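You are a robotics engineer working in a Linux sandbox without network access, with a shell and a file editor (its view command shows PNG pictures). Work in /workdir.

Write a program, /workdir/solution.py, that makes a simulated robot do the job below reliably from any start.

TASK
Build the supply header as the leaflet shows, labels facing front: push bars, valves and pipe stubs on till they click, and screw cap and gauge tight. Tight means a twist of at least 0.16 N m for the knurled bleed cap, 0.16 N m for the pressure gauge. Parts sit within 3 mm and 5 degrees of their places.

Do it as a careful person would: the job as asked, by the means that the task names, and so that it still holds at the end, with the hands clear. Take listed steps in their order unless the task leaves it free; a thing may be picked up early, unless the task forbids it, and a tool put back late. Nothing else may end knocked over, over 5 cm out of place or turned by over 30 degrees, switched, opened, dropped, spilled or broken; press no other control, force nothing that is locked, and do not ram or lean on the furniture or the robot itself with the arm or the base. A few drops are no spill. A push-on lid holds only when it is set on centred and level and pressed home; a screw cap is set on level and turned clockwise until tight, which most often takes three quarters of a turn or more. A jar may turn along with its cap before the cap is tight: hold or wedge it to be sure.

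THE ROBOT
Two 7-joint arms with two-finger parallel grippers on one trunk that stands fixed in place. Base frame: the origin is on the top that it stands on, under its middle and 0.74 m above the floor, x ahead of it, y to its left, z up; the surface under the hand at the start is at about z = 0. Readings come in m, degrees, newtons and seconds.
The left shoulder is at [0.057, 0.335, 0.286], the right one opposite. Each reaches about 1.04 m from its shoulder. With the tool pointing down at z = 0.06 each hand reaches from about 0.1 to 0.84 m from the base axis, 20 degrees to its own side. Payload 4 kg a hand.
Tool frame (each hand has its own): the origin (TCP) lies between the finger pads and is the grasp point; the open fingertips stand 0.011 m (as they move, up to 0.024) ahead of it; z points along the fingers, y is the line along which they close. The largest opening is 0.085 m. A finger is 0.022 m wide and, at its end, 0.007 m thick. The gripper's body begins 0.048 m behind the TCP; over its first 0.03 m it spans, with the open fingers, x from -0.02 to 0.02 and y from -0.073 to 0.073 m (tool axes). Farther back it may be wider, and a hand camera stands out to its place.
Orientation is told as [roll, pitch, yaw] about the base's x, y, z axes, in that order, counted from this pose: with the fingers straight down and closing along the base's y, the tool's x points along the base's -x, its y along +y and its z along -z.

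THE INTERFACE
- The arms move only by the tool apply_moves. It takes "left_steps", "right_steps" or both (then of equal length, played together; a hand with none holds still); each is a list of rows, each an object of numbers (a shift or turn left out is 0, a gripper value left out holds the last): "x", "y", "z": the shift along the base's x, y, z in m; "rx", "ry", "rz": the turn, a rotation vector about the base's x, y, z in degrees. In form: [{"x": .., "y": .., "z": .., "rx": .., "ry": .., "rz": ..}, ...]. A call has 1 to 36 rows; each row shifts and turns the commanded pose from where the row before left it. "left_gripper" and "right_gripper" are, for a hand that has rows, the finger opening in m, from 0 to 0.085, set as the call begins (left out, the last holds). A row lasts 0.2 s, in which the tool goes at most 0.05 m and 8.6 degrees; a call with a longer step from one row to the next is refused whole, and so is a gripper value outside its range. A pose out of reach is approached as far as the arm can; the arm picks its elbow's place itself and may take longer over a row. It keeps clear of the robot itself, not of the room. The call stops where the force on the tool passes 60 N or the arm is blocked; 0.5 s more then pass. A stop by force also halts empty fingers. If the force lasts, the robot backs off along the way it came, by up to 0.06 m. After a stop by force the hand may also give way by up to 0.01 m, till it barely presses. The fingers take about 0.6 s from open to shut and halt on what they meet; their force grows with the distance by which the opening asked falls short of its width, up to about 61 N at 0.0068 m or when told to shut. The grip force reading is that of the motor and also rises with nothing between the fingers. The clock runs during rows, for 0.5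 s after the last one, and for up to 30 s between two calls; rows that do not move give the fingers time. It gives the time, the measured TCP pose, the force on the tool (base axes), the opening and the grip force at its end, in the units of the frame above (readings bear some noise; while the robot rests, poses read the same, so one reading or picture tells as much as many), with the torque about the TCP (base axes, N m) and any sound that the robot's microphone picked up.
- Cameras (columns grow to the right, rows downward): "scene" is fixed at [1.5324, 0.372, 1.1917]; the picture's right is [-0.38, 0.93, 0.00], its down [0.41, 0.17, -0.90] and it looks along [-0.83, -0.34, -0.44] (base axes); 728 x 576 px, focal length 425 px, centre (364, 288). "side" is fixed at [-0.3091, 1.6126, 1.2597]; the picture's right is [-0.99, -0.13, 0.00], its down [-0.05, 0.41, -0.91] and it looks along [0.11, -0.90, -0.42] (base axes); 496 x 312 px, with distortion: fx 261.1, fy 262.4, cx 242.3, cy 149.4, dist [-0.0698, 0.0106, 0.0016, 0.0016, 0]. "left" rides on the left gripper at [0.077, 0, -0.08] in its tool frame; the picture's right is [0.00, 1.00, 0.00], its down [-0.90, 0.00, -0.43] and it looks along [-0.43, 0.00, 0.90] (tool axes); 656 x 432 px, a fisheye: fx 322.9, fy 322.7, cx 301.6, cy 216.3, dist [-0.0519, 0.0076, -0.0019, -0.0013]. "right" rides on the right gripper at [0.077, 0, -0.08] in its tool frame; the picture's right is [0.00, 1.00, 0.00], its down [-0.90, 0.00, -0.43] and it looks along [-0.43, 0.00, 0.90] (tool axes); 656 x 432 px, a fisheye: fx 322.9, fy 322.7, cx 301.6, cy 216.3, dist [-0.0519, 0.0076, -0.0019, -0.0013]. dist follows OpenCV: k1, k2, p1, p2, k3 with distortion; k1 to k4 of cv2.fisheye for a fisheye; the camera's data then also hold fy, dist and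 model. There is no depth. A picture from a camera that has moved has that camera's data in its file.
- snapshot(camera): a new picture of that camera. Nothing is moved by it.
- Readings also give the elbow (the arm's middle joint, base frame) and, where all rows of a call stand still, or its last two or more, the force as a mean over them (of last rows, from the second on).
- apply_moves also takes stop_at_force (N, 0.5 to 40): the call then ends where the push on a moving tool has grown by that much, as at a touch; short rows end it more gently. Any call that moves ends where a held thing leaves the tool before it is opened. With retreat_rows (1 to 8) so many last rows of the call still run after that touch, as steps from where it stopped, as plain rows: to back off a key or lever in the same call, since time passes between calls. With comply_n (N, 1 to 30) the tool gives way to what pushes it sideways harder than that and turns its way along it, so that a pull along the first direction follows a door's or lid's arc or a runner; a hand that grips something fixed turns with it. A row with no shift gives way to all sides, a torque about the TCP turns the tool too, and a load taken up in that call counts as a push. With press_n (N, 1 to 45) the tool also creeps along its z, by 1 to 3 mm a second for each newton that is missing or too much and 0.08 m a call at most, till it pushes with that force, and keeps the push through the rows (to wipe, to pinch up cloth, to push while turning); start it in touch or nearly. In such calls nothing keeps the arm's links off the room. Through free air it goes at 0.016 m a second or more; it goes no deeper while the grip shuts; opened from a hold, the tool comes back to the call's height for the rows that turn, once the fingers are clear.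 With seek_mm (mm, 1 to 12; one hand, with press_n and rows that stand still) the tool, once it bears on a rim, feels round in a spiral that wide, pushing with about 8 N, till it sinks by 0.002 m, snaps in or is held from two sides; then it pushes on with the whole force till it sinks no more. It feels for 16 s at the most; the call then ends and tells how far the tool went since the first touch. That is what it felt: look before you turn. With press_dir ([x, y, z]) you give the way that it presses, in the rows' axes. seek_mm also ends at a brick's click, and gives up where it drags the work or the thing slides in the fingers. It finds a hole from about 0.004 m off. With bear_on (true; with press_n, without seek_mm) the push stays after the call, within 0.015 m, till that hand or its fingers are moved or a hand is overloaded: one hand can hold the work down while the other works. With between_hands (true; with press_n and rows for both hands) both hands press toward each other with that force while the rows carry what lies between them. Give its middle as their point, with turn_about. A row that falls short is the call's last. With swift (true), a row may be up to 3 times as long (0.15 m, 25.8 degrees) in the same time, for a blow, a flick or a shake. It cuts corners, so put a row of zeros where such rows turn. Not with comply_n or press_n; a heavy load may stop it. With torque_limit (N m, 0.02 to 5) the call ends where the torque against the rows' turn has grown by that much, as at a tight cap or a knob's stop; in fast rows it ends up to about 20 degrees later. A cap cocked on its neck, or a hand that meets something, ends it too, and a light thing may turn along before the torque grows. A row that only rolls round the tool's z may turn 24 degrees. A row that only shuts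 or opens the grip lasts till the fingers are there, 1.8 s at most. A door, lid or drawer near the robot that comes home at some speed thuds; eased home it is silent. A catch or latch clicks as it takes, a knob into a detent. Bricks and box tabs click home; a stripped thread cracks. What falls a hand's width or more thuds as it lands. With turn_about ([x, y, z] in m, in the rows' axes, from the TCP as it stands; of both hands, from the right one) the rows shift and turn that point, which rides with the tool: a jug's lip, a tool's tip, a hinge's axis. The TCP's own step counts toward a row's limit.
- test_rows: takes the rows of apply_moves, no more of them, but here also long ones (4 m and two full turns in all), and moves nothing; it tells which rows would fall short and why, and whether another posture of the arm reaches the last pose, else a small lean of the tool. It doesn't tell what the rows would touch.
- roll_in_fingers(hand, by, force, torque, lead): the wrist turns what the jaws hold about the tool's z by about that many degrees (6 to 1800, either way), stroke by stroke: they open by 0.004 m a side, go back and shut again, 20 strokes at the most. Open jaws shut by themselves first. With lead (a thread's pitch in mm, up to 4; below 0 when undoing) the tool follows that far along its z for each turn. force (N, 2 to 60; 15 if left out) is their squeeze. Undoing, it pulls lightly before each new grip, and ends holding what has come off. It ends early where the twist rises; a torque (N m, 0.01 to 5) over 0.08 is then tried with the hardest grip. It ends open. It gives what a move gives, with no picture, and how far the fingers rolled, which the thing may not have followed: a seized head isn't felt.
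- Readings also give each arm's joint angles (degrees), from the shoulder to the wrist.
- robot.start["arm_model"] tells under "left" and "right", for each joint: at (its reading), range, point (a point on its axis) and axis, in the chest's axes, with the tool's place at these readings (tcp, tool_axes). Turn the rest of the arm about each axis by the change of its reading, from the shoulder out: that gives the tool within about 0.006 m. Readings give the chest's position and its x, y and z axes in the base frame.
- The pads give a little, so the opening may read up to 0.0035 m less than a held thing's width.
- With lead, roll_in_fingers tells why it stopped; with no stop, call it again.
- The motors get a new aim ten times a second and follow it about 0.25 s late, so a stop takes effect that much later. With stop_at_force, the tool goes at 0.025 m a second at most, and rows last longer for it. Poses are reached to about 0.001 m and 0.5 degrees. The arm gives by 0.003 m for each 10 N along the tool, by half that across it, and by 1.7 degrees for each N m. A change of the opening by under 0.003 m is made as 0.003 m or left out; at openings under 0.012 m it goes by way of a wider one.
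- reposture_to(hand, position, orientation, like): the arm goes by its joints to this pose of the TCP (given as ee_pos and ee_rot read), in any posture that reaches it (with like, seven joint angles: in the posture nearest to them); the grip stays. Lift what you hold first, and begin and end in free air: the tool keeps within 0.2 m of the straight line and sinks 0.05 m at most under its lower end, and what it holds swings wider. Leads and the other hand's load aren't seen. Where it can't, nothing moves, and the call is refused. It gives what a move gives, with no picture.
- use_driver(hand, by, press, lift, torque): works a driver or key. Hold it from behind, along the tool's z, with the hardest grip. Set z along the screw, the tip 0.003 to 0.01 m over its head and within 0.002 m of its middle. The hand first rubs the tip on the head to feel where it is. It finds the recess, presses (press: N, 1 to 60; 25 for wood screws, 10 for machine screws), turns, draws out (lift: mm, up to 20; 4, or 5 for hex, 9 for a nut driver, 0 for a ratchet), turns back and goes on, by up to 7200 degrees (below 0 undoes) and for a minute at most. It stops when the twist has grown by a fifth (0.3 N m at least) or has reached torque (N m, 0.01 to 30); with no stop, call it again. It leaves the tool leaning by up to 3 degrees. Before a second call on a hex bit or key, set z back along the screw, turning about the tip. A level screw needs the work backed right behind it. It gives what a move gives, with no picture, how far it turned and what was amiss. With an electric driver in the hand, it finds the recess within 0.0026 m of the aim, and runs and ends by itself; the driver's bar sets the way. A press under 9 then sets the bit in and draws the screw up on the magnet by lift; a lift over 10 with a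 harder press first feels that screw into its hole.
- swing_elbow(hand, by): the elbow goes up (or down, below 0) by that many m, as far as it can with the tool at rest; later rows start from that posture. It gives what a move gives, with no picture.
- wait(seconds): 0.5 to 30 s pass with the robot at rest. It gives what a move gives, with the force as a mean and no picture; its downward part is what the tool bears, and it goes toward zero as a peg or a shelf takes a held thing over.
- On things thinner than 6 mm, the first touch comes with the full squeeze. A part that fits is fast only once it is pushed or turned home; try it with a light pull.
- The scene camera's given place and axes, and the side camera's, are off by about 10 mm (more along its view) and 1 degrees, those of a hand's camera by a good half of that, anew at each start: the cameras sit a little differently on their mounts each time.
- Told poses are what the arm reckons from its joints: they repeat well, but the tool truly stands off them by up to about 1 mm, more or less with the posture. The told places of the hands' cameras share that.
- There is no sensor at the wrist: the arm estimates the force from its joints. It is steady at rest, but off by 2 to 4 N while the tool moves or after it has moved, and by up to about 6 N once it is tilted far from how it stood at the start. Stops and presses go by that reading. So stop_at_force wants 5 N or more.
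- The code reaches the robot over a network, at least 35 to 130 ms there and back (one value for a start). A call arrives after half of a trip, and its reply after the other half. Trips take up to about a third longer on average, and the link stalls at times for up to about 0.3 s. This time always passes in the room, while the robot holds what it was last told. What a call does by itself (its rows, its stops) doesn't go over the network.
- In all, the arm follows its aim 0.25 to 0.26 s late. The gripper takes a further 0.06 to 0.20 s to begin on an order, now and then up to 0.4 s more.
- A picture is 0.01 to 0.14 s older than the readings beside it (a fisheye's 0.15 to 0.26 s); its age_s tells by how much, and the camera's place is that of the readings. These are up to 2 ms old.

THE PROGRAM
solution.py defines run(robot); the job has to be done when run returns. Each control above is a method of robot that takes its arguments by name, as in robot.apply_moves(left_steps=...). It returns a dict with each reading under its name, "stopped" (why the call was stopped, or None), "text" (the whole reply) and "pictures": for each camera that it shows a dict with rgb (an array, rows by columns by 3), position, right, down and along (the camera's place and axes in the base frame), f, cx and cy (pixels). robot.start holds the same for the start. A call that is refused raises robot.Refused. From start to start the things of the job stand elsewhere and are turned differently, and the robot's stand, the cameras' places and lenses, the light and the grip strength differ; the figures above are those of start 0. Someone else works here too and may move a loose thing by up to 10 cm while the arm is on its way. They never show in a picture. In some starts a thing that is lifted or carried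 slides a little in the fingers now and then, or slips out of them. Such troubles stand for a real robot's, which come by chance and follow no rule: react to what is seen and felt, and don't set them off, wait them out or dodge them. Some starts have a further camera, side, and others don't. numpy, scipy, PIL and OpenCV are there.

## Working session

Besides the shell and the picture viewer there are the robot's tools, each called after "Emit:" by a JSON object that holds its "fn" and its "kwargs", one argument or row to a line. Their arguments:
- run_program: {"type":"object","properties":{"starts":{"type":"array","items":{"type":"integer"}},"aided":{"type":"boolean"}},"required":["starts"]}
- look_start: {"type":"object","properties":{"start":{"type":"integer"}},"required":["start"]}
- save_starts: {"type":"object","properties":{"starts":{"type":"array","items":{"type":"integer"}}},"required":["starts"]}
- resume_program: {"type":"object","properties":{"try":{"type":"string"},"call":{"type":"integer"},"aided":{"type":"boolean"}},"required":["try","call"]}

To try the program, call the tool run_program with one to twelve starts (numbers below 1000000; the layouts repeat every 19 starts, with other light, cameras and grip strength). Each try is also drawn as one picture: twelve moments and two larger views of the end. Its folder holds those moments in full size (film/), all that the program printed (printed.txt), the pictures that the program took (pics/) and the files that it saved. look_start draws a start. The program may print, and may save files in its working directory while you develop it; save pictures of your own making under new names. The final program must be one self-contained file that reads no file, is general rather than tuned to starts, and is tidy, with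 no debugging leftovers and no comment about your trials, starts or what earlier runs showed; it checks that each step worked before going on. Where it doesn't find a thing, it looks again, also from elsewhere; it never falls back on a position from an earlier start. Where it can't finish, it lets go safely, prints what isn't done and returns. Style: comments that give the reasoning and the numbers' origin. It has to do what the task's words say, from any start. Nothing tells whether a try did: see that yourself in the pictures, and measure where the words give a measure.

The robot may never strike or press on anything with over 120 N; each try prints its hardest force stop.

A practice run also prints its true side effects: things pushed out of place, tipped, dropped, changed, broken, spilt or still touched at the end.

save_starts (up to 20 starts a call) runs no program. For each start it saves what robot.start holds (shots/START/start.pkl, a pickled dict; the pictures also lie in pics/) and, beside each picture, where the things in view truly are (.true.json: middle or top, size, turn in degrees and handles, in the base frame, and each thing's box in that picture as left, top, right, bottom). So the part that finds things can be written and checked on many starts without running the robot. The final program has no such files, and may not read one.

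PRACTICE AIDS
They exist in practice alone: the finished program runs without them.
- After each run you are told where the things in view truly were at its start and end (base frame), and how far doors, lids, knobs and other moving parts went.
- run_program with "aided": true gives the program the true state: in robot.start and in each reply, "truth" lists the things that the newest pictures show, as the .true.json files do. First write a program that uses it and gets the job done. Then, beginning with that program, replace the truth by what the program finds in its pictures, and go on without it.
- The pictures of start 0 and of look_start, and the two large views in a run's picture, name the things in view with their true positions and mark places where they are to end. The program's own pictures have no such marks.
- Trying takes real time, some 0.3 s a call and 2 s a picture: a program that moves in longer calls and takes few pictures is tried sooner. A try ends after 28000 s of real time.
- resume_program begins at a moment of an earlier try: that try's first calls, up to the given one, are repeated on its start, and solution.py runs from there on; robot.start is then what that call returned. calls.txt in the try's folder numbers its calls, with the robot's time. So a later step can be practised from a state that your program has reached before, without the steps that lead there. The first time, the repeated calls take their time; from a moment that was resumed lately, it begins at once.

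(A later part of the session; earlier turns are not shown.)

```bash
cd /workdir; cat src/p4_search.py
```

```text
# ----------------------------------------------------------------------------------------------
# Finding things in a set of pictures
# ----------------------------------------------------------------------------------------------

TALLEST = 0.28      # the leaflet's height
UNSEEN = 0.15       # anything else that no camera sees past; the neighbours' kits are 0.11 m high at most


def lattice(low, high, step):
    return np.stack(np.meshgrid(*(np.arange(a, b, step) for a, b in zip(low, high)), indexing="ij"), axis=-1)


def balance(views):
    """Learns how each camera shows the grey table, which fills most of the space before the robot."""
    ground = lattice((0.1, -0.3, 0), (0.46, 0.8, MM), 0.01).reshape(-1, 3)
    for arm in {view.arm for view in views}:
        rgb = np.vstack([view.image[view.find(ground)[1]] for view in views if view.arm is arm])
        tint = hues(rgb, np.median(rgb, axis=0))[:, :2]
        plain = np.linalg.norm(tint - np.median(tint, axis=0), axis=1) < 0.08
        arm.grey = np.percentile(rgb[plain], 60, axis=0)     # above the median, because of the shadows


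@functools.cache
def template(kind, rest):
    """What a cloud holds round a thing that rests in this way.

    Gives a few points well inside it and then, for all its colours together and for each mark,
    points with the share of twelve eyes above it that would see these colours along their rays.
    """
    thing = Thing(kind.shape, kind.rests[rest])
    top = Thing(Shape([block((-300, 300), (-300, 300), (-30, 0), GREY)]), np.eye(4))
    low, high = thing.corners.min(axis=0) * [1, 1, 0], thing.corners.max(axis=0)
    step = (np.prod(high - low) / 4000) ** (1 / 3)
    points = lattice(low - [0.012, 0.012, -0.002], high + [0.012, 0.012, 0.005], step).reshape(-1, 3)
    points = np.random.default_rng(0).permutation(points)
    seen = []
    for azimuth in range(0, 360, 30):
        eye = carry(turn("z", azimuth), np.array([0.25 if azimuth % 60 else 0.1, 0, 0.3]))
        seen.append(cast([thing, top], eye, (points - eye) / np.linalg.norm(points - eye, axis=1, keepdims=True))[1])
    samples = []
    for colours in [kind.colours] + [[mark] for mark in kind.marks]:
        share = np.isin(seen, colours).mean(axis=0)
        chosen = np.flatnonzero(share > 0 if samples else share >= 0)[:400]
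        samples.append((colours, points[chosen], share[chosen]))
    return points[np.isin(seen, kind.colours).all(axis=0)][:24], samples


class Cloud:
    """For each cell of space over the table: the share of the pictures that show each colour there.

    A colour that all the pictures agree on belongs to a thing at that very place, whereas the prints
    on the leaflet and all else behind a cell differ from one picture to the next.
    """

    def __init__(self, views, low, high, step):
        self.low, self.step = np.array(low), step
        self.points = lattice(low, high, step)
        self.shares = np.zeros(self.points.shape[:3] + (8,), np.float32)
        count = np.zeros(self.points.shape[:3], np.float32)
        for view in views:
            seen, where = view.find(self.points)
            # Far and slanting views say less: their weight halves at 0.35 m.
            weight = 1 / (1 + (np.linalg.norm(self.points[seen] - view.pose[:3, 3], axis=1) / 0.35) ** 4)
            self.shares[seen] += cv2.blur(view.colours(view.image), (3, 3))[where] * np.float32(weight)[:, None]
            count[seen] += weight
        self.shares /= count[..., None] + 0.1

    def cells(self, points):
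        index = np.int32((points - self.low) / self.step + 0.5)
        return tuple(np.clip(index[..., k], 0, self.shares.shape[k] - 1) for k in range(3))

    def guesses(self, kind, rest, spots):
        """The best distinct poses for this rest on any of these spots, each with a likeness up to 1."""
        inside, samples = template(kind, rest)
        layers = [self.shares[..., colours].sum(axis=-1) for colours, _, _ in samples]
        spots = spots[layers[0][self.cells(spots + inside.mean(axis=0) * UP)] > 0.35]
        yaws = kind.yaws[:1] if kind.round and abs(kind.rests[rest][2, 2]) > 0.9 else kind.yaws
        found = []
        for yaw in yaws:
            spun = turn("z", yaw)
            places = spots[(layers[0][self.cells(spots[:, None] + carry(spun, inside))] > 0.35).mean(axis=1) > 0.75]
            likeness = np.ones(len(places))
            for layer, (_, points, share) in zip(layers, samples):
                there = layer[self.cells(places[:, None] + carry(spun, points))]
                if layer is layers[0]:
                    # The share has to fall off round the thing too, which it doesn't on a wide surface.
                    there, share = there - there.mean(axis=1, keepdims=True), share - share.mean()
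                    likeness *= 2 * there @ share / ((there ** 2).sum(axis=1) + share @ share)
                else:
                    # How much of a mark shows depends on the views, so only its pattern counts.
                    most = np.linalg.norm(there, axis=1) * np.linalg.norm(share)
                    likeness *= np.sqrt((there @ share + 1) / (most + 3))
            found.append(np.c_[likeness, places, np.full(len(places), yaw)])
        found, best = np.vstack(found), []
        while len(found) and len(best) < 16:
            top = found[np.argmax(found[:, 0])]
            best.append((top[0], Part(kind, shift(top[1:4]) @ turn("z", top[4]) @ kind.rests[rest])))
            found = found[(np.linalg.norm(found[:, 1:3] - top[1:3], axis=1) > 0.015)
                          | (np.abs(wrapped(found[:, 4] - top[4])) > 50)]
        return best


def nearest_views(views, thing, count):
    showing = [view for view in views if view.find(thing.middle[None])[0][0]]
    return sorted(showing, key=lambda view: np.linalg.norm(view.pose[:3, 3] - thing.middle))[:count]


def agreement(part, others, views):
    """How well (0 to 1) the pictures show a part's colours where it would have them, and only there."""
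    samples = template(part.kind, 0)[1]
    points = carry(part.pose @ inverse(part.kind.rests[0]), np.vstack([points for _, points, _ in samples]))
    drawn, shown = [np.zeros((0, 8))], [np.zeros((0, 8))]
    for view in views:
        seen, where = view.find(points)
        rays = points[seen] - view.pose[:3, 3]
        rays /= np.linalg.norm(rays, axis=1, keepdims=True)
        depth, colour = cast([part], view.pose[:3, 3], rays)
        other_depth, other_colour = cast(others, view.pose[:3, 3], rays)
        # Where something else of like colour shows instead, the pixel says nothing about this part.
        telling = (depth < other_depth) | ~np.isin(other_colour, part.kind.colours)
        # Nor does a dial that is turned away from the light, and so is as grey as the table.
        telling &= (colour != WHITE) | (part.pose[2, 2] > 0.7)
        colour, rgb = np.where(depth < other_depth, colour, GREY)[telling], view.image[where][telling]
        drawn.append(np.eye(8)[colour])
        shown.append(view.colours(rgb))
        # Brass that mirrors a lamp is overexposed, which the table never is.
        shown[-1][(colour == BRASS) & (rgb[:, :2].min(axis=1) > 235)] = np.eye(8)[BRASS]
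    drawn, shown, overlaps = np.vstack(drawn), np.vstack(shown), []
    for colours, _, _ in samples:
        due, there = (pixels[:, colours].sum(axis=1) for pixels in (drawn, shown))
        # A twentieth of the pixels are put down to the wrong colour, so a hidden mark tells nothing.
        doubt = 8 + 0.05 * drawn[:, part.kind.colours].sum()
        overlaps.append((2 * due @ there + doubt) / (due.sum() + there.sum() + doubt + 2))
    return np.prod(overlaps) ** (1 / len(overlaps))


def handle_turn(valve, others, views):
    """How far to turn a valve about its axis to have its handle where the pictures show it.

    A fit of edges finds the handle only from some 15 degrees off, so here it is tried all round. A place
    gains where the handle's colour shows and loses where it doesn't; a hidden one does neither.
    """
    *body, _, handle = valve.shape.solids
    things, yaws = others + [Thing(Shape(body), valve.pose)], np.arange(-180, 180, 5)
    inside = handle.middle + 0.7 * (handle.points - handle.middle)
    points = np.array([carry(valve.pose @ turn("z", yaw), inside) for yaw in yaws])
    scores = -np.interp(np.abs(yaws), (0, 30, 180), (0, 0.1, 0.11))    # of like places, the nearest
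    for view in views:
        (seen, where), eye, votes = view.find(points), view.pose[:3, 3], np.zeros(points.shape[:2])
        distance = np.linalg.norm(points[seen] - eye, axis=1)
        depth, colour = cast(things, eye, (points[seen] - eye) / distance[:, None])
        shown = view.colours(view.image[where])[:, handle.colour]
        votes[seen] = (shown - 0.35) * ((depth > distance) & (colour != handle.colour))
        scores += votes.mean(axis=1)
    return yaws[np.argmax(scores)]


def fit_part(part, others, views, *how):
    """A fit, which is done over if an upright valve's handle then shows somewhere else."""
    edges = fit(part, others, views, *how)
    if part.kind in VALVE.values() and abs(part.pose[2, 2]) > 0.9:
        yaw = handle_turn(part, others, views)
        if abs(yaw) > 10:
            P('      handle', yaw)
            part.pose = part.pose @ turn("z", yaw)
            edges = fit(part, others, views, *how)
    return edges


def settle(part, others, views, fallen):
    """Fits a guess, and gives its shares of edges and colours met.

    It rests level, unless it may have fallen and fits clearly better rolled or propped on something.
    """
    edges = fit_part(part, others, views, (6, 6, 0, 0, 0, 12))
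    if fallen and edges < 0.75:
        free = Part(part.kind, part.pose)
        free_edges = fit(free, others, views, (6, 6, 6, 20, 20, 12), (12, 8, 6, 4, 2))
        if free_edges > edges + 0.1 and free.corners[:, 2].min() > -2 * MM:
            part.pose, edges = free.pose, free_edges
    return edges, agreement(part, others, views)


def slid(part, others, view, pads):
    """A held part's pose as a picture shows it: it may have slid along the pads or swung between them."""
    near = Part(part.kind, part.pose)
    edges = fit(near, others, [view], (0.3, 0.3, 5, 0.3, 8, 1), (8, 4, 2, 2), pads)
    colours = agreement(near, others, [view])
    if edges > 0.5 or colours > 0.8:
        # Seen from one side only, less than this can't be told from the error of the fit.
        return near.pose if edges > 0.5 and not close(pads, near.pose @ inverse(part.pose) @ pads, 3, 5) else part.pose
    # It isn't near where it was, or is poorly lit: only a clearly better fit farther off tells which.
    tries = [(edges * colours + 0.2, part.pose)]
    for x, z in itertools.product(range(-30, 31, 10), range(0, 31, 10)):
        far = Part(part.kind, pads @ shift(x * MM, 0, z * MM) @ inverse(pads) @ part.pose)
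        met = fit(far, others, [view], (5, 0.3, 5, 0.3, 12, 1), (16, 8, 4, 2, 2), pads)
        tries.append((met * agreement(far, others, [view]), far.pose))
    P('      slid?', round(edges, 2), round(colours, 2), round(max(t[0] for t in tries[1:]), 2))
    return max(tries, key=lambda entry: entry[0])[1]


def tell_ends(cap, others, views):
    """Turns a cap end for end if most pictures call for that, as its outline is the same either way."""
    around, radii = np.meshgrid(np.radians(range(0, 360, 20)), np.arange(3, 12.1, 0.5))
    face = np.stack([radii * np.cos(around), radii * np.sin(around), np.full(radii.shape, CAP_HEIGHT)], axis=-1) * MM
    flipped, votes = cap.pose @ shift(0, 0, CAP_HEIGHT * MM) @ HEADFIRST, 0
    for view, (pose, side) in itertools.product(views, ((cap.pose, 1), (flipped, -1))):
        points, eye = carry(pose, face).reshape(-1, 3), view.pose[:3, 3]
        (seen, where), distance = view.find(points), np.linalg.norm(points - eye, axis=1)
        if (seen.all() and angle(eye - cap.middle, pose[:3, 2]) < 60
                and (cast(others, eye, (points - eye) / distance[:, None])[0] > distance).all()):
            light = np.log(view.image[where].sum(axis=1) + 10).reshape(radii.shape)
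            # The wall of the bore (13 mm wide) is darker than the rim by 0.2 at least; the closed end is even to 0.1.
            contrast = np.median(light[radii[:, 0] > 8.9].mean(axis=0) - light[radii[:, 0] < 7.6].min(axis=0))
            votes += side * np.sign(contrast - 0.15)
            P('      ends', side, round(contrast, 2))
    if votes > 0:
        cap.pose = flipped


def search(cloud, views, wanted, known, fallen=False):
    """Finds parts of one shape, apart from the known things; the wanted kinds are listed as often as they occur."""
    spots = cloud.points[:, :, 0].reshape(-1, 3).copy()
    spots[:, 2] = Relief(known).under(spots)
    # The board and the rack stand on the table; a part may also be on one of them.
    spots = spots[spots[:, 2] < (MM if wanted[0] in BASES else 0.025)]
    guesses = [guess for kind in dict.fromkeys(wanted) for rest in range(len(kind.rests))
               for guess in cloud.guesses(kind, rest, spots)]
    guesses = [part for likeness, part in sorted(guesses, key=lambda guess: -guess[0]) if likeness > 0.25]
    found, misses = [], 0
    while len(found) < len(wanted) and misses < 6:
        guesses = [part for part in guesses if nearest_views(views, part, 1)
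                   and not any(part.overlaps(other) for other in known + found
                               if (other.kind in BASES) == (part.kind in BASES))]
        if not guesses:
            break
        # The best guess and its rivals for the same place are each fitted; the pictures then decide.
        rivals = [part for part in guesses if part.overlaps(guesses[0])][:8]
        near = nearest_views(views, rivals[0], 6)
        edges, colours = np.transpose([settle(part, known + found, near, fallen) for part in rivals])
        best = np.argmax(colours ** 2 * edges)
        P('   ', rivals[best].kind.name, best, np.round([colours[best], edges[best]], 2), rivals[best].middle.round(3), rivals[best].pose[2, :3].round(1))
        # True parts rate over 0.6 in both, look-alikes meet a quarter of the edges at most. The board
        # is looked for before the cameras are calibrated, when few edges can meet.
        if colours[best] > 0.5 and (edges[best] > 0.4 or wanted[0] is BOARD):
            found.append(rivals[best])
        else:
            guesses, misses = [part for part in guesses if part not in rivals], misses + 1
    if wanted == [CAP] and found:
        tell_ends(found[0], known, nearest_views(views, found[0], 9))
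    if len(set(wanted)) > 1 and found:
        # Red and blue are dealt out together, which also settles a bar that lies on its label.
        likeness = [[agreement(Part(kind, part.pose), known, nearest_views(views, part, 6)) for kind in wanted]
                    for part in found]
        found = [Part(wanted[j], found[i].pose) for i, j in zip(*linear_sum_assignment(likeness, maximize=True))]
    return found


class Relief:
    """How high things stand over each cell of the table: whatever is above that can come straight down."""

    CORNER, CELL, SIZE = np.array([-0.3, -0.9]), 2 * MM, (620, 1100)
    FAR_CORNER = CORNER + np.multiply(SIZE, CELL) - MM

    def __init__(self, things, others=0.0):
        heights = np.zeros(self.SIZE, np.float32)
        solids = [carry(thing.pose, solid.corners) for thing in things for solid in thing.shape.solids]
        for corners in sorted(solids, key=lambda corners: corners[:, 2].max()):
            outline = cv2.convexHull(np.int32(16 * (corners[:, 1::-1] - self.CORNER[::-1]) / self.CELL))
            cv2.fillConvexPoly(heights, outline, float(corners[:, 2].max()), shift=4)
        self.maps = {0: np.maximum(heights, others)}

    def under(self, points, margin=0):
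        """The height under each point, with all things grown by so many mm sideways and a third of that up."""
        if margin not in self.maps:
            disc = cv2.getStructuringElement(cv2.MORPH_ELLIPSE, (margin + 1, margin + 1))
            self.maps[margin] = cv2.dilate(self.maps[0] + np.float32(self.maps[0] > 0) * (margin / 3 * MM), disc)
        cells = np.clip(np.int32((points[..., :2] - self.CORNER) / self.CELL + 0.5), 0, np.subtract(self.SIZE, 1))
        return self.maps[margin][cells[..., 0], cells[..., 1]]

    def gap(self, points, margin):
        """By how much these points clear everything within so many mm of them."""
        return np.min(points[:, 2] - self.under(points, margin))


def carve(views, known):
    """The heights, cell by cell of a relief, of all that is not known: the leaflet, a neighbour's things.

    Space is free wherever a camera looks through it at the bare table. A spot of the table counts as
    bare only if it is grey from most sides, as one picture alone may take a shaded sheet for it.
    """
    step = 4 * Relief.CELL
    ground = lattice((*Relief.CORNER, 0), (*Relief.FAR_CORNER, MM), step)[:, :, 0]
    plain, votes = [], np.zeros(ground.shape[:2] + (3,))
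    for view in views:
        colours = cv2.blur(view.colours(view.image), (3, 3))
        plain.append((colours[..., GREY] > 0.4) | view.covered(known, 3))
        seen, where = view.find(ground)
        weight = 1 / (1 + (np.linalg.norm(ground[seen] - view.pose[:3, 3], axis=1) / 0.45) ** 4)
        votes[seen] += weight[:, None] * np.c_[plain[-1][where], colours[where][:, WHITE], np.ones(len(weight))]
    bare, white = votes[..., 0] > 0.55 * votes[..., 2] + 0.05, votes[..., 1] / (votes[..., 2] + 0.01)
    # A leaflet hides all the table behind it, but leans back by 29 degrees from its foot. It is white
    # but for its prints, which a closing by 25 cells (0.2 m) takes in.
    leaflet = ndimage.maximum_filter(ndimage.grey_closing(ndimage.uniform_filter(white, 9), (9, 25)) > 0.12, 9)
    heights, rise = np.zeros(bare.shape), np.zeros(bare.shape[1])
    for row in range(len(bare)):
        rise = np.where(bare[row], 0, rise + step / np.tan(np.radians(29)))
        heights[row] = np.where(leaflet[row], np.minimum(rise, TALLEST), UNSEEN * ~bare[row])
    for z in np.arange(step, TALLEST, step):
        cells = np.argwhere(heights > z)
        points = ground[tuple(cells.T)] + z * UP
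        for view, grey in zip(views, plain):
            eye = view.pose[:3, 3]
            seen, where = view.find(points)
            behind = eye + (points[seen] - eye) * eye[2] / max(eye[2] - z, MM)
            behind = np.clip(np.int32((behind[:, :2] - Relief.CORNER) / step + 0.5), 0, np.subtract(bare.shape, 1))
            heights[tuple(cells[seen][grey[where] & bare[tuple(behind.T)]].T)] = z
    # One step high is a seam or a shadow. What is left gets a step more all round, for the coarse cells.
    heights = ndimage.maximum_filter(np.where(heights > step, heights + step, 0), 2)
    return np.float32(heights.repeat(4, axis=0).repeat(4, axis=1))
```

```bash
cd /workdir; sed -n 60,135p src/p2_shapes.py; cat src/p7_work.py
```

```text
def lathe(profile, colour, y=0.0):
    """A round piece about an upright axis, from pairs of height and diameter."""
    around = np.radians(np.arange(0, 360, 12))
    return Solid([(d / 2 * np.cos(a), y + d / 2 * np.sin(a), z) for z, d in profile for a in around], colour)


class Shape:
    """Solids in a thing's own frame: z up as it stands in the header, the origin under its foot."""

    def __init__(self, solids):
        self.solids = solids
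        self.corners = np.vstack([solid.corners for solid in solids])
        self.middle = (self.corners.min(axis=0) + self.corners.max(axis=0)) / 2
        self.radius = np.linalg.norm(self.corners - self.middle, axis=1).max()

    def skin(self):
        """Points all over it, closer together on its smaller pieces."""
        skin = []
        for solid in self.solids:
            halves = (solid.corners[:, None] + solid.corners).reshape(-1, 3) / 2
            points = np.vstack([solid.corners, solid.points, halves])
            cells = np.round(points / min(solid.radius / 5, 0.02))
            skin.append(points[np.unique(cells, axis=0, return_index=True)[1]])
        return np.vstack(skin)


class Thing:
    """A shape at a pose in the base frame."""

    def __init__(self, shape, pose):
        self.shape, self.pose = shape, pose

    @property
    def middle(self):
        return carry(self.pose, self.shape.middle)

    @property
    def corners(self):
        return carry(self.pose, self.shape.corners)

    def overlaps(self, other):
        """Seen from above, they share over a third of the smaller one's outline."""
        outlines = [cv2.convexHull(np.float32(thing.corners[:, :2] / MM)) for thing in (self, other)]
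        return cv2.intersectConvexConvex(*outlines)[0] > min(map(cv2.contourArea, outlines)) / 3


class Group(Thing):
    """Things that are fixed to each other, as one thing whose frame starts as the base's."""

    def __init__(self, things):
        solids = [solid.moved(thing.pose) for thing in things for solid in thing.shape.solids]
        super().__init__(Shape(solids), np.eye(4))


def cast(things, origin, rays):
    """The depth of what each ray meets first, and its colour; the table lies behind everything."""
    depth, colour = np.full(len(rays), np.inf), np.full(len(rays), GREY)
    for thing in things:
        near = np.flatnonzero(passing(origin, rays, thing.middle, thing.shape.radius))
        if len(near):
            start, local = carry(inverse(thing.pose), origin), rays[near] @ thing.pose[:3, :3]
            for solid in thing.shape.solids:
                met = solid.depth(start, local)
                first = met < depth[near]
                depth[near[first]], colour[near[first]] = met[first], solid.colour
    return depth, colour


# Every frame is chosen so that in the finished header its axes are the board's: labels and handles
# face -x, which is the front, and the nipples are at the -y end.
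ROWS = {RED: 42, BLUE: -42}         # x of the hot and the cold clips on the board
SPIGOTS, NIPPLE = (85, 28, -29), -83    # y on a bar
BOARD_TOP, CLIP_FLOOR, CAP_HEIGHT = 18, 24, 17.6



# ----------------------------------------------------------------------------------------------
# The work
# ----------------------------------------------------------------------------------------------

SCREWED = (CAP, GAUGE)
TIGHT = 0.35        # N m: twice what is asked, since the wrist's own estimate is off by up to 0.15
PITCH = 1.7         # mm: cap and gauge sink by 5 mm in their three turns


class Step:
    """One part of the header: it goes at this offset (mm) on the part of an earlier step, or on the board."""

    def __init__(self, kind, after, offset, entry):
        self.kind, self.after, self.offset = kind, after, shift(np.multiply(offset, MM))
        self.entry = entry * MM     # from the first overlap down to the seat
        self.part = None            # once it is fitted
        self.screwed = 0.0          # degrees since it was set on its thread


def leaflet():
    """The steps in the leaflet's order."""
    bars = {hue: Step(BAR[hue], None, (x, 0, CLIP_FLOOR), 20) for hue, x in ROWS.items()}
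    steps = list(bars.values())
    steps += [Step(kind, bars[hue], (0, NIPPLE, 31.6), 10) for kind, hue in ((GAUGE, BLUE), (CAP, RED))]
    for hue in ROWS:
        # The valve beside the nipple comes first, while there is still room on its other side.
        valves = [Step(VALVE[hue], bars[hue], (0, y, 31), 19) for y in SPIGOTS[::-1]]
        steps += valves + [Step(STUB[hue], valve, (0, 0, 34.6), 19.4) for valve in valves]
    return steps


class Fitter:
    """Carries out the moves, and checks each by what is seen, felt and heard."""

    def __init__(self, robot):
        self.robot, self.bench, self.steps = robot, Bench(robot), leaflet()
        self.move = None        # the move whose part is in the fingers
        self.held = None        # that part's pose in the tool's frame
        self.lifted = False

    def seat(self, step):
        return (step.after.part if step.after else self.bench.board).pose @ step.offset

    def due(self):
        """The steps that may come next: both bars, which are one step of the leaflet, or else the first one open."""
        steps = [step for step in self.steps if step.part is None]
        return [step for step in steps if step.after is None] or steps[:1]

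    def survey(self):
        self.bench.survey([(step.kind, self.seat(step)) for step in self.due()] if self.bench.board else [])

    # ---- carrying

    def go(self, arm, goal, then=(), grip=None):
        part = self.move.part if self.move else None
        load = [carry(self.held, part.shape.skin)] if part else []
        self.bench.use(arm)
        # The empty hand arrives with a reserve in its joints, which it may use up once it is laden.
        arm.travel(goal, safe_height(arm, arm.pose, goal, self.bench.relief(but=part), *load), then, grip,
                   reserves=(3, 0) if part else (5,))

    def check_grip(self, move):
        # The pads give by up to 3.5 mm, and a valve that is held by its side may roll its handle away.
        give = 13.5 if move.part.kind in VALVE.values() and not move.grasp.firm else 4.5
        if not -give * MM < move.arm.opening - move.grasp.width < 2 * MM:
            raise Trouble(f"the {move.part.kind.name} is not in the fingers as it should be")

    def descend(self, move, tool):
        if move.arm.touch(tool, 10)["stopped"]:
            raise Trouble(f"the fingers met something on the way down to the {move.part.kind.name}")

    def approach(self, move, opening):
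        """Goes above the part and gives the tool's pose at it, or None if it is so far off that the plan is void."""
        part, start = move.part, move.tools[0]
        self.go(move.arm, raised(start, HOVER), move.path, grip=opening)
        view = self.bench.look(move.arm)
        P(note(self, 'take', part))
        self.bench.confirm(view, part.middle, but=part)
        self.bench.locate(part, view)
        tool = part.pose @ inverse(move.origin) @ start
        return tool if close(start, tool, 4, 6) else None

    def take(self, move, tool):
        arm, part = move.arm, move.part
        self.descend(move, tool)
        arm.grip(0)
        P('  grip', fmt(tool, arm.pose), round(1e3 * (arm.opening - move.grasp.width), 1))
        self.check_grip(move)
        part.pose = squared(part.kind, part.pose)
        self.move, self.held, self.lifted, move.origin = move, inverse(arm.pose) @ part.pose, False, part.pose
        # Closing has centred the part between the pads.
        self.held[1, 3] = (inverse(tool) @ part.pose)[1, 3]

    def feel_out(self, view):
        """Keeps track of where the part sits in the fingers."""
        arm, part = self.move.arm, self.move.part
        part.pose = arm.pose @ self.held
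        P(note(self, 'hand', part))
        P('  hand', inhand(self, view))
        seen = slid(part, self.bench.things(but=part), view, arm.pose @ shift(0, 0, 0.015))
        P('  SLID', fmt(part.pose, seen), errors([Part(part.kind, seen)])) if seen is not part.pose else 0
        part.pose, self.held = seen, inverse(arm.pose) @ seen

    def tool_for(self, pose, planned):
        """The tool's pose that has the held part at this pose; where its turn is of no matter, as planned."""
        kind = self.move.part.kind
        if kind.round or (kind in VALVE.values() and not self.move.grasp.firm):
            pose = pose @ turn("z", heading((inverse(pose) @ planned @ self.held)[:3, 0]))
        return pose @ inverse(self.held)

    def bring(self, pose, planned, above):
        """Carries the part to so far above this pose, and gives the picture from there."""
        arm = self.move.arm
        self.lifted = True
        arm.rise(LIFT)
        tool = self.tool_for(pose, planned)
        P(maydrop(self, raised(tool, above)))
        self.go(arm, raised(tool, above), [tool])
        view = self.bench.look(arm)
        self.check_grip(self.move)
        self.feel_out(view)
        return view

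    def lower(self, tool, force):
        """Goes down to this pose or till it meets that force, and tells how far above the pose it ends.

        A move ends up to 1 mm and 0.5 degrees off. What that comes to at the part's foot is made good
        on the way, by shifting alone: small turns only trade one joint's stiction for another's.
        """
        arm, foot = self.move.arm, self.held[:3, 3]
        arm.touch(shift(carry(tool, foot) - carry(arm.pose, foot)) @ arm.pose, force)
        return arm.pose[2, 3] - tool[2, 3]

    def let_go(self):
        move, self.move = self.move, None
        move.arm.grip(move.grasp.opening)
        move.arm.rise(HOVER)

    def put_down(self, pose, planned):
        arm, part = self.move.arm, self.move.part
        self.bench.confirm(self.bring(pose, planned, 0.04), pose[:3, 3], but=part)
        tool = self.tool_for(pose, planned)
        arm.move([raised(tool, 0.012)], stride=0.015)
        if self.lower(raised(tool, -2 * MM), 7) > 0.012:
            raise Trouble(f"the {part.kind.name} met something as it was put down")
        P('  down', fmt(tool, arm.pose), arm.force)
        part.pose, part.measured = tool @ self.held, False
        self.let_go()

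    def tip_up(self):
        move = self.move
        offset = move.arm.pose @ inverse(move.tools[0])
        move.arm.move([offset @ tool for tool in move.tools[1:]])
        P('  tipped', move.arm.force, move.arm.opening, glance(self, move))
        move.part.pose, move.part.measured = moved_to(move.goal, carry(offset, move.goal[:3, 3])), False
        move.part.pose[2, 3] = move.goal[2, 3]
        self.let_go()

    def shove(self, move, tool):
        self.descend(move, tool)
        move.arm.touch(shift(tool[:3, 3] - move.tools[0][:3, 3]) @ move.tools[-1], 12)
        P('  shoved', fmt(tool, move.arm.pose), move.arm.force)
        # Back by a little, so as not to lift or tip the part on the way up.
        back = tool[:3, 3] - move.arm.pose[:3, 3]
        move.arm.move([shift(back * min(1, 4 * MM / (np.linalg.norm(back) + MM))) @ move.arm.pose])
        move.arm.rise(HOVER)
        self.survey()

    # ---- fitting

    def enter(self, step):
        """Lowers the part into its clips, onto its spigot or into its socket, as far as it goes freely."""
        arm, part, planned, held = self.move.arm, self.move.part, self.move.tools[-1], self.held
        view = self.bring(self.seat(step), planned, step.entry + 0.035)
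        if not close(held, self.held, 12, 10):
            raise Trouble(f"the {part.kind.name} has slid too far in the fingers to be pushed home")
        self.bench.sight_header(view, but=part)
        tool = self.tool_for(self.seat(step), planned)
        arm.move([raised(tool, step.entry + 0.013)], stride=0.01)
        self.lower(raised(tool, step.entry + 3 * MM), 7)
        P('  above', fmt(tool, arm.pose), offseat(self, step))
        arm.clicked = False
        self.lower(raised(tool, -MM), 7)
        P('  touch', fmt(tool, arm.pose), arm.force)
        # A part that enters goes a quarter of the way at least. Short of that, it stands on a rim and has to
        # feel its way in; the margin allows for a slide in the fingers that is too small to be seen.
        rim = tool[2, 3] + 0.75 * step.entry
        if arm.pose[2, 3] > rim:
            arm.press(10, rows=4, seek_mm=3)
            P('  SEEK', fmt(tool, arm.pose), arm.force)
            self.check_grip(self.move)
            if arm.pose[2, 3] > rim:
                raise Trouble(f"the {part.kind.name} does not go in")
            arm.move([moved_to(tool, arm.pose[:3, 3])])
        self.check_grip(self.move)
        self.lifted = False

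    def is_fast(self):
        """A light pull, well over the heaviest part's 4 N."""
        arm, pose = self.move.arm, self.move.arm.pose
        fast = arm.touch(raised(pose, 0.012), 9)["stopped"]
        arm.touch(pose, 7)
        self.check_grip(self.move)
        return bool(fast)

    def click_home(self, step):
        move, arm = self.move, self.move.arm
        arm.clicked = False
        was_fast = on_seat(move.part, self.seat(step)) and self.is_fast()
        if not was_fast:
            self.enter(step)
        seated = self.tool_for(self.seat(step), arm.pose)
        # From 25 to 40 N on, by the grip's strength, the fingers slide down the part instead.
        for force in (32, 40):
            if not arm.clicked and arm.pose[2, 3] > seated[2, 3] - 4 * MM:
                arm.press(force)
                P('  press', force, arm.clicked, fmt(seated, arm.pose), arm.force)
        move.part.pose = self.seat(step)
        self.let_go()
        if not arm.clicked:
            arm = self.push_on_top(move.part)
        if not (arm.clicked or was_fast):
            raise Trouble(f"the {step.kind.name} did not click")

    def push_on_top(self, part):
        """With shut fingertips, which can't slide; on a bar they fit between the middle spigots."""
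        top = part.pose[2, 3] + (26 * MM if part.kind in BAR.values() else part.shape.corners[:, 2].max())
        relief, place = self.bench.relief(), [*part.pose[:2, 3], top]
        choices = []
        for yaw, pitch in itertools.product(range(0, 360, 30), (0, 15, -15, 30, -30)):
            # Of leaning fingertips, the lower edge (11 mm from their middle) comes onto the part's middle.
            tool = tool_pose(place, yaw, pitch) @ shift(11 * MM * np.sign(pitch), 0, -fingertip(0))
            choices.append((abs(pitch) / 5 + crowding(relief, carry(raised(tool, 5 * MM), hand_shape(0).skin)), tool))
        arm, tool = handiest(choices, self.bench)
        self.go(arm, raised(tool, 0.05), [tool], grip=0)
        arm.clicked = False
        arm.touch(raised(tool, -MM), 7)
        for force in (30, 45):
            if not arm.clicked:
                arm.press(force, rows=15)
                P('  TOP', force, arm.clicked, fmt(tool, arm.pose), arm.force)
        arm.rise(HOVER)
        return arm

    def roll(self, arm, step, degrees):
        """Screws on or off, stroke by stroke, and tells whether that ended at the torque."""
        reply = arm.read(self.robot.roll_in_fingers(hand=arm.name, by=degrees, force=20, torque=TIGHT,
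                                                    lead=PITCH * np.sign(degrees)))
        P('  roll', round(1e3 * arm.pose[2, 3], 1), [line for line in reply["text"].split("\n") if line.startswith(("fingers", "strokes", "stopped", "heard"))])
        step.screwed += float(reply["text"].split("fingers rolled:")[1].split()[0])
        return "torque asked for" in reply["text"]

    def screw_tight(self, step):
        arm, part = self.move.arm, self.move.part
        # What an earlier attempt has left on its thread is never lifted, as that would pull the bar out of its clips.
        if not (on_seat(part, self.seat(step)) and self.is_fast()):
            self.enter(step)
            arm.press(6, rows=4)
            step.screwed = 0.0
        # One call ends after some two and a half turns, and it takes about three.
        tight = any(self.roll(arm, step, 1800) for _ in range(4))
        cocked = tight and step.screwed < 600
        if cocked:
            self.roll(arm, step, -abs(step.screwed) - 90)
        part.pose = self.seat(step)
        self.let_go()
        if cocked or not tight:
            raise Trouble(f"the {step.kind.name} " + ("jams on its thread" if cocked else "does not get tight"))

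    def look_over(self, part, valve, anew):
        """A picture of the header from above this part, and from the front if a valve's handle is to be seen.

        Anew, it is taken from another side than the last one.
        """
        arm = next(arm for arm in self.bench.arms if not arm.parked)
        if valve:
            place, last = np.r_[part.pose[:2, 3], max(part.corners[:, 2].max() + 0.05, 0.17)], yaw_and_lean(arm.pose)[0]
            choices = [((yaw / 45) ** 2 + abs(pitch) / 15 + 30 * up + 5 * (anew and abs(yaw - last) < 25),
                        tool_pose(place + up * UP, yaw, pitch))
                       for yaw in range(-45, 46, 15) for pitch in (0, 12) for up in (0, 0.03)]
            arm, tool = handiest(choices, self.bench)
            self.go(arm, tool, grip=0.06)
        return self.bench.look(arm)

    def check_seat(self, step, part, valve, anew=False):
        """Checks in a picture that the part is down on its seat, and tells by how much the valve is turned."""
        view = self.look_over(part, valve, anew)
        P(note(self, 'inspect', part))
        self.bench.sight_header(view, but=part)
        part.pose = self.seat(step)
        colours, height, _ = self.bench.measure(part, view)
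        P('  inspect', round(colours, 2), round(height * 1e3, 1), offseat(self, step, part))
        # From above, a slim part's height is seen to about 5 mm only; the click or the turns tell the rest.
        if colours < 0.3 or height > (3 if step.after is None else 8) * MM:
            raise Trouble(f"the {step.kind.name} is not down on its seat")
        P('  seen', round(self.bench.measure(valve, view)[2], 1), view.arm.name, round(yaw_and_lean(view.arm.pose)[0]), round(valve.pose[1, 3] - self.bench.board.pose[1, 3], 2), errors([valve])) if valve else 0
        return self.bench.measure(valve, view)[2] if valve else 0

    def inspect(self, step, part):
        """Checks a part that has just been fitted, and turns its valve's handle to the front."""
        valve = part if step.kind in VALVE.values() else step.after.part if step.kind in STUB.values() else None
        before = lost = 0
        for turns_left in range(7, -1, -1):
            yaw = self.check_seat(step, part, valve)
            # One picture may be off by half of the 5 degrees allowed, so a close call gets a second.
            if 1.5 < abs(yaw) < 6:
                yaw = (yaw + self.check_seat(step, part, valve, anew=True)) / 2
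            P('  yaw', round(yaw, 1), errors([valve])) if valve else 0
            if abs(yaw) < (2.5 if turns_left > 3 else 3.2):
                return
            # Up to 7 degrees get lost as the pads close and give. What the last turn fell short is added to the next.
            lost = np.clip(lost + yaw, -9, 9) if abs(yaw) < 12 and yaw * before > before ** 2 / 2 else 0
            before = yaw
            if turns_left:
                self.turn_handle(valve, yaw, lost)
        print(f"A {valve.kind.name} stays turned by {yaw:.0f} degrees.")

    def turn_handle(self, valve, yaw, lost):
        move = cheapest(turnings(valve, yaw, lost, self.bench), self.bench)
        if move is None:
            raise Trouble(f"no hand gets at the {valve.kind.name} to turn it")
        arm, tool = move.arm, move.tools[0]
        self.go(arm, raised(tool, HOVER + 0.02), move.path, grip=move.grasp.opening)
        self.descend(move, tool)
        arm.grip(0)
        P('  TURN', describe(move), round(1e3 * (arm.opening - move.grasp.width), 1))
        arm.move([turned @ inverse(tool) @ arm.pose for turned in move.tools[1:]])
        arm.grip(move.grasp.opening)
        arm.rise(HOVER + 0.02)

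    def install(self, step):
        # The longest way has three moves before the fitting one, and each may have to be planned twice.
        for _ in range(8):
            move = choose_move(step.kind, self.seat(step), self.bench)
            P(step.kind.name, describe(move))
            tool = self.approach(move, move.grasp.opening if move.grasp else 0)
            if tool is None:
                continue
            if move.how == SHOVE:
                self.shove(move, tool)
                continue
            self.take(move, tool)
            if move.how == SET_DOWN:
                self.put_down(move.goal, move.tools[-1])
            elif move.how == TIP_UP:
                self.tip_up()
            else:
                (self.screw_tight if step.kind in SCREWED else self.click_home)(step)
                self.inspect(step, move.part)
                self.bench.loose.remove(move.part)
                self.bench.fitted.append(move.part)
                step.part = move.part
                return
        raise Trouble(f"the {step.kind.name} gets no nearer to its seat")

    # ---- trouble

    def put_aside(self):
        """A part that is still held goes back to where it came from, or else to some free place."""
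        move, bench = self.move, self.bench
        key = bench.arms.index(move.arm), grasps(move.part.kind).index(move.grasp)
        places = resting_places(move.part, bench, bench.relief(but=move.part))
        places = sorted((place for place in places if key in place.tools), key=lambda place: place.costs[key])[:4]
        for pose, tool in [(move.origin, move.tools[0])] + [(place.pose, place.tools[key]) for place in places]:
            try:
                return self.put_down(pose, tool)
            except Trouble as trouble:
                P('  ASIDE', trouble)
                if not self.holding():
                    return
        # Not from a height, at least: down till it bears on whatever is there.
        for _ in range(3):
            if move.arm.touch(raised(move.arm.pose, -0.15), 7)["stopped"]:
                return

    def holding(self):
        if not (self.move and self.lifted):
            return False
        self.move.arm.read(self.robot.wait(seconds=0.5))
        return self.move.arm.opening > 5 * MM

    def recover(self):
        """Leaves both hands empty and clear."""
        if self.holding():
            self.put_aside()
        self.move = None
        for arm in self.bench.arms:
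            if arm.pose[2, 3] < 0.2:
                arm.grip(arm.opening + 12 * MM * (arm.opening > 5 * MM))
                arm.rows([{"z": 0.015}] * 5)

    def build(self):
        """Any trouble is met by a new look at everything; a step gets six attempts."""
        seen, attempts = False, 0
        while self.due():
            try:
                if not seen:
                    self.survey()
                    seen = True
                # The higher bar goes first: it stands, or it lies on the board or on the other, and so makes room.
                levels = {part.kind: round(part.middle[2] / 0.006) for part in self.bench.loose}
                self.install(max(self.due(), key=lambda step: levels.get(step.kind, 0)))
                attempts = 0
            except (Trouble, self.robot.Refused) as trouble:
                P('TROUBLE', trouble)
                print(f"Looking again: {trouble}.")
                seen, attempts = False, attempts + 1
                self.recover()
                if attempts == 6:
                    raise


def run(robot):
    fitter = Fitter(robot)
    try:
        fitter.build()
    except (Trouble, robot.Refused) as trouble:
        missing = ", ".join(step.kind.name for step in fitter.steps if step.part is None)
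        print(f"Stopped: {trouble}. Not fitted: {missing}.")
    for arm in fitter.bench.arms:
        try:
            arm.park()
        except Trouble as trouble:
            print(f"Not parked: {trouble}")
```

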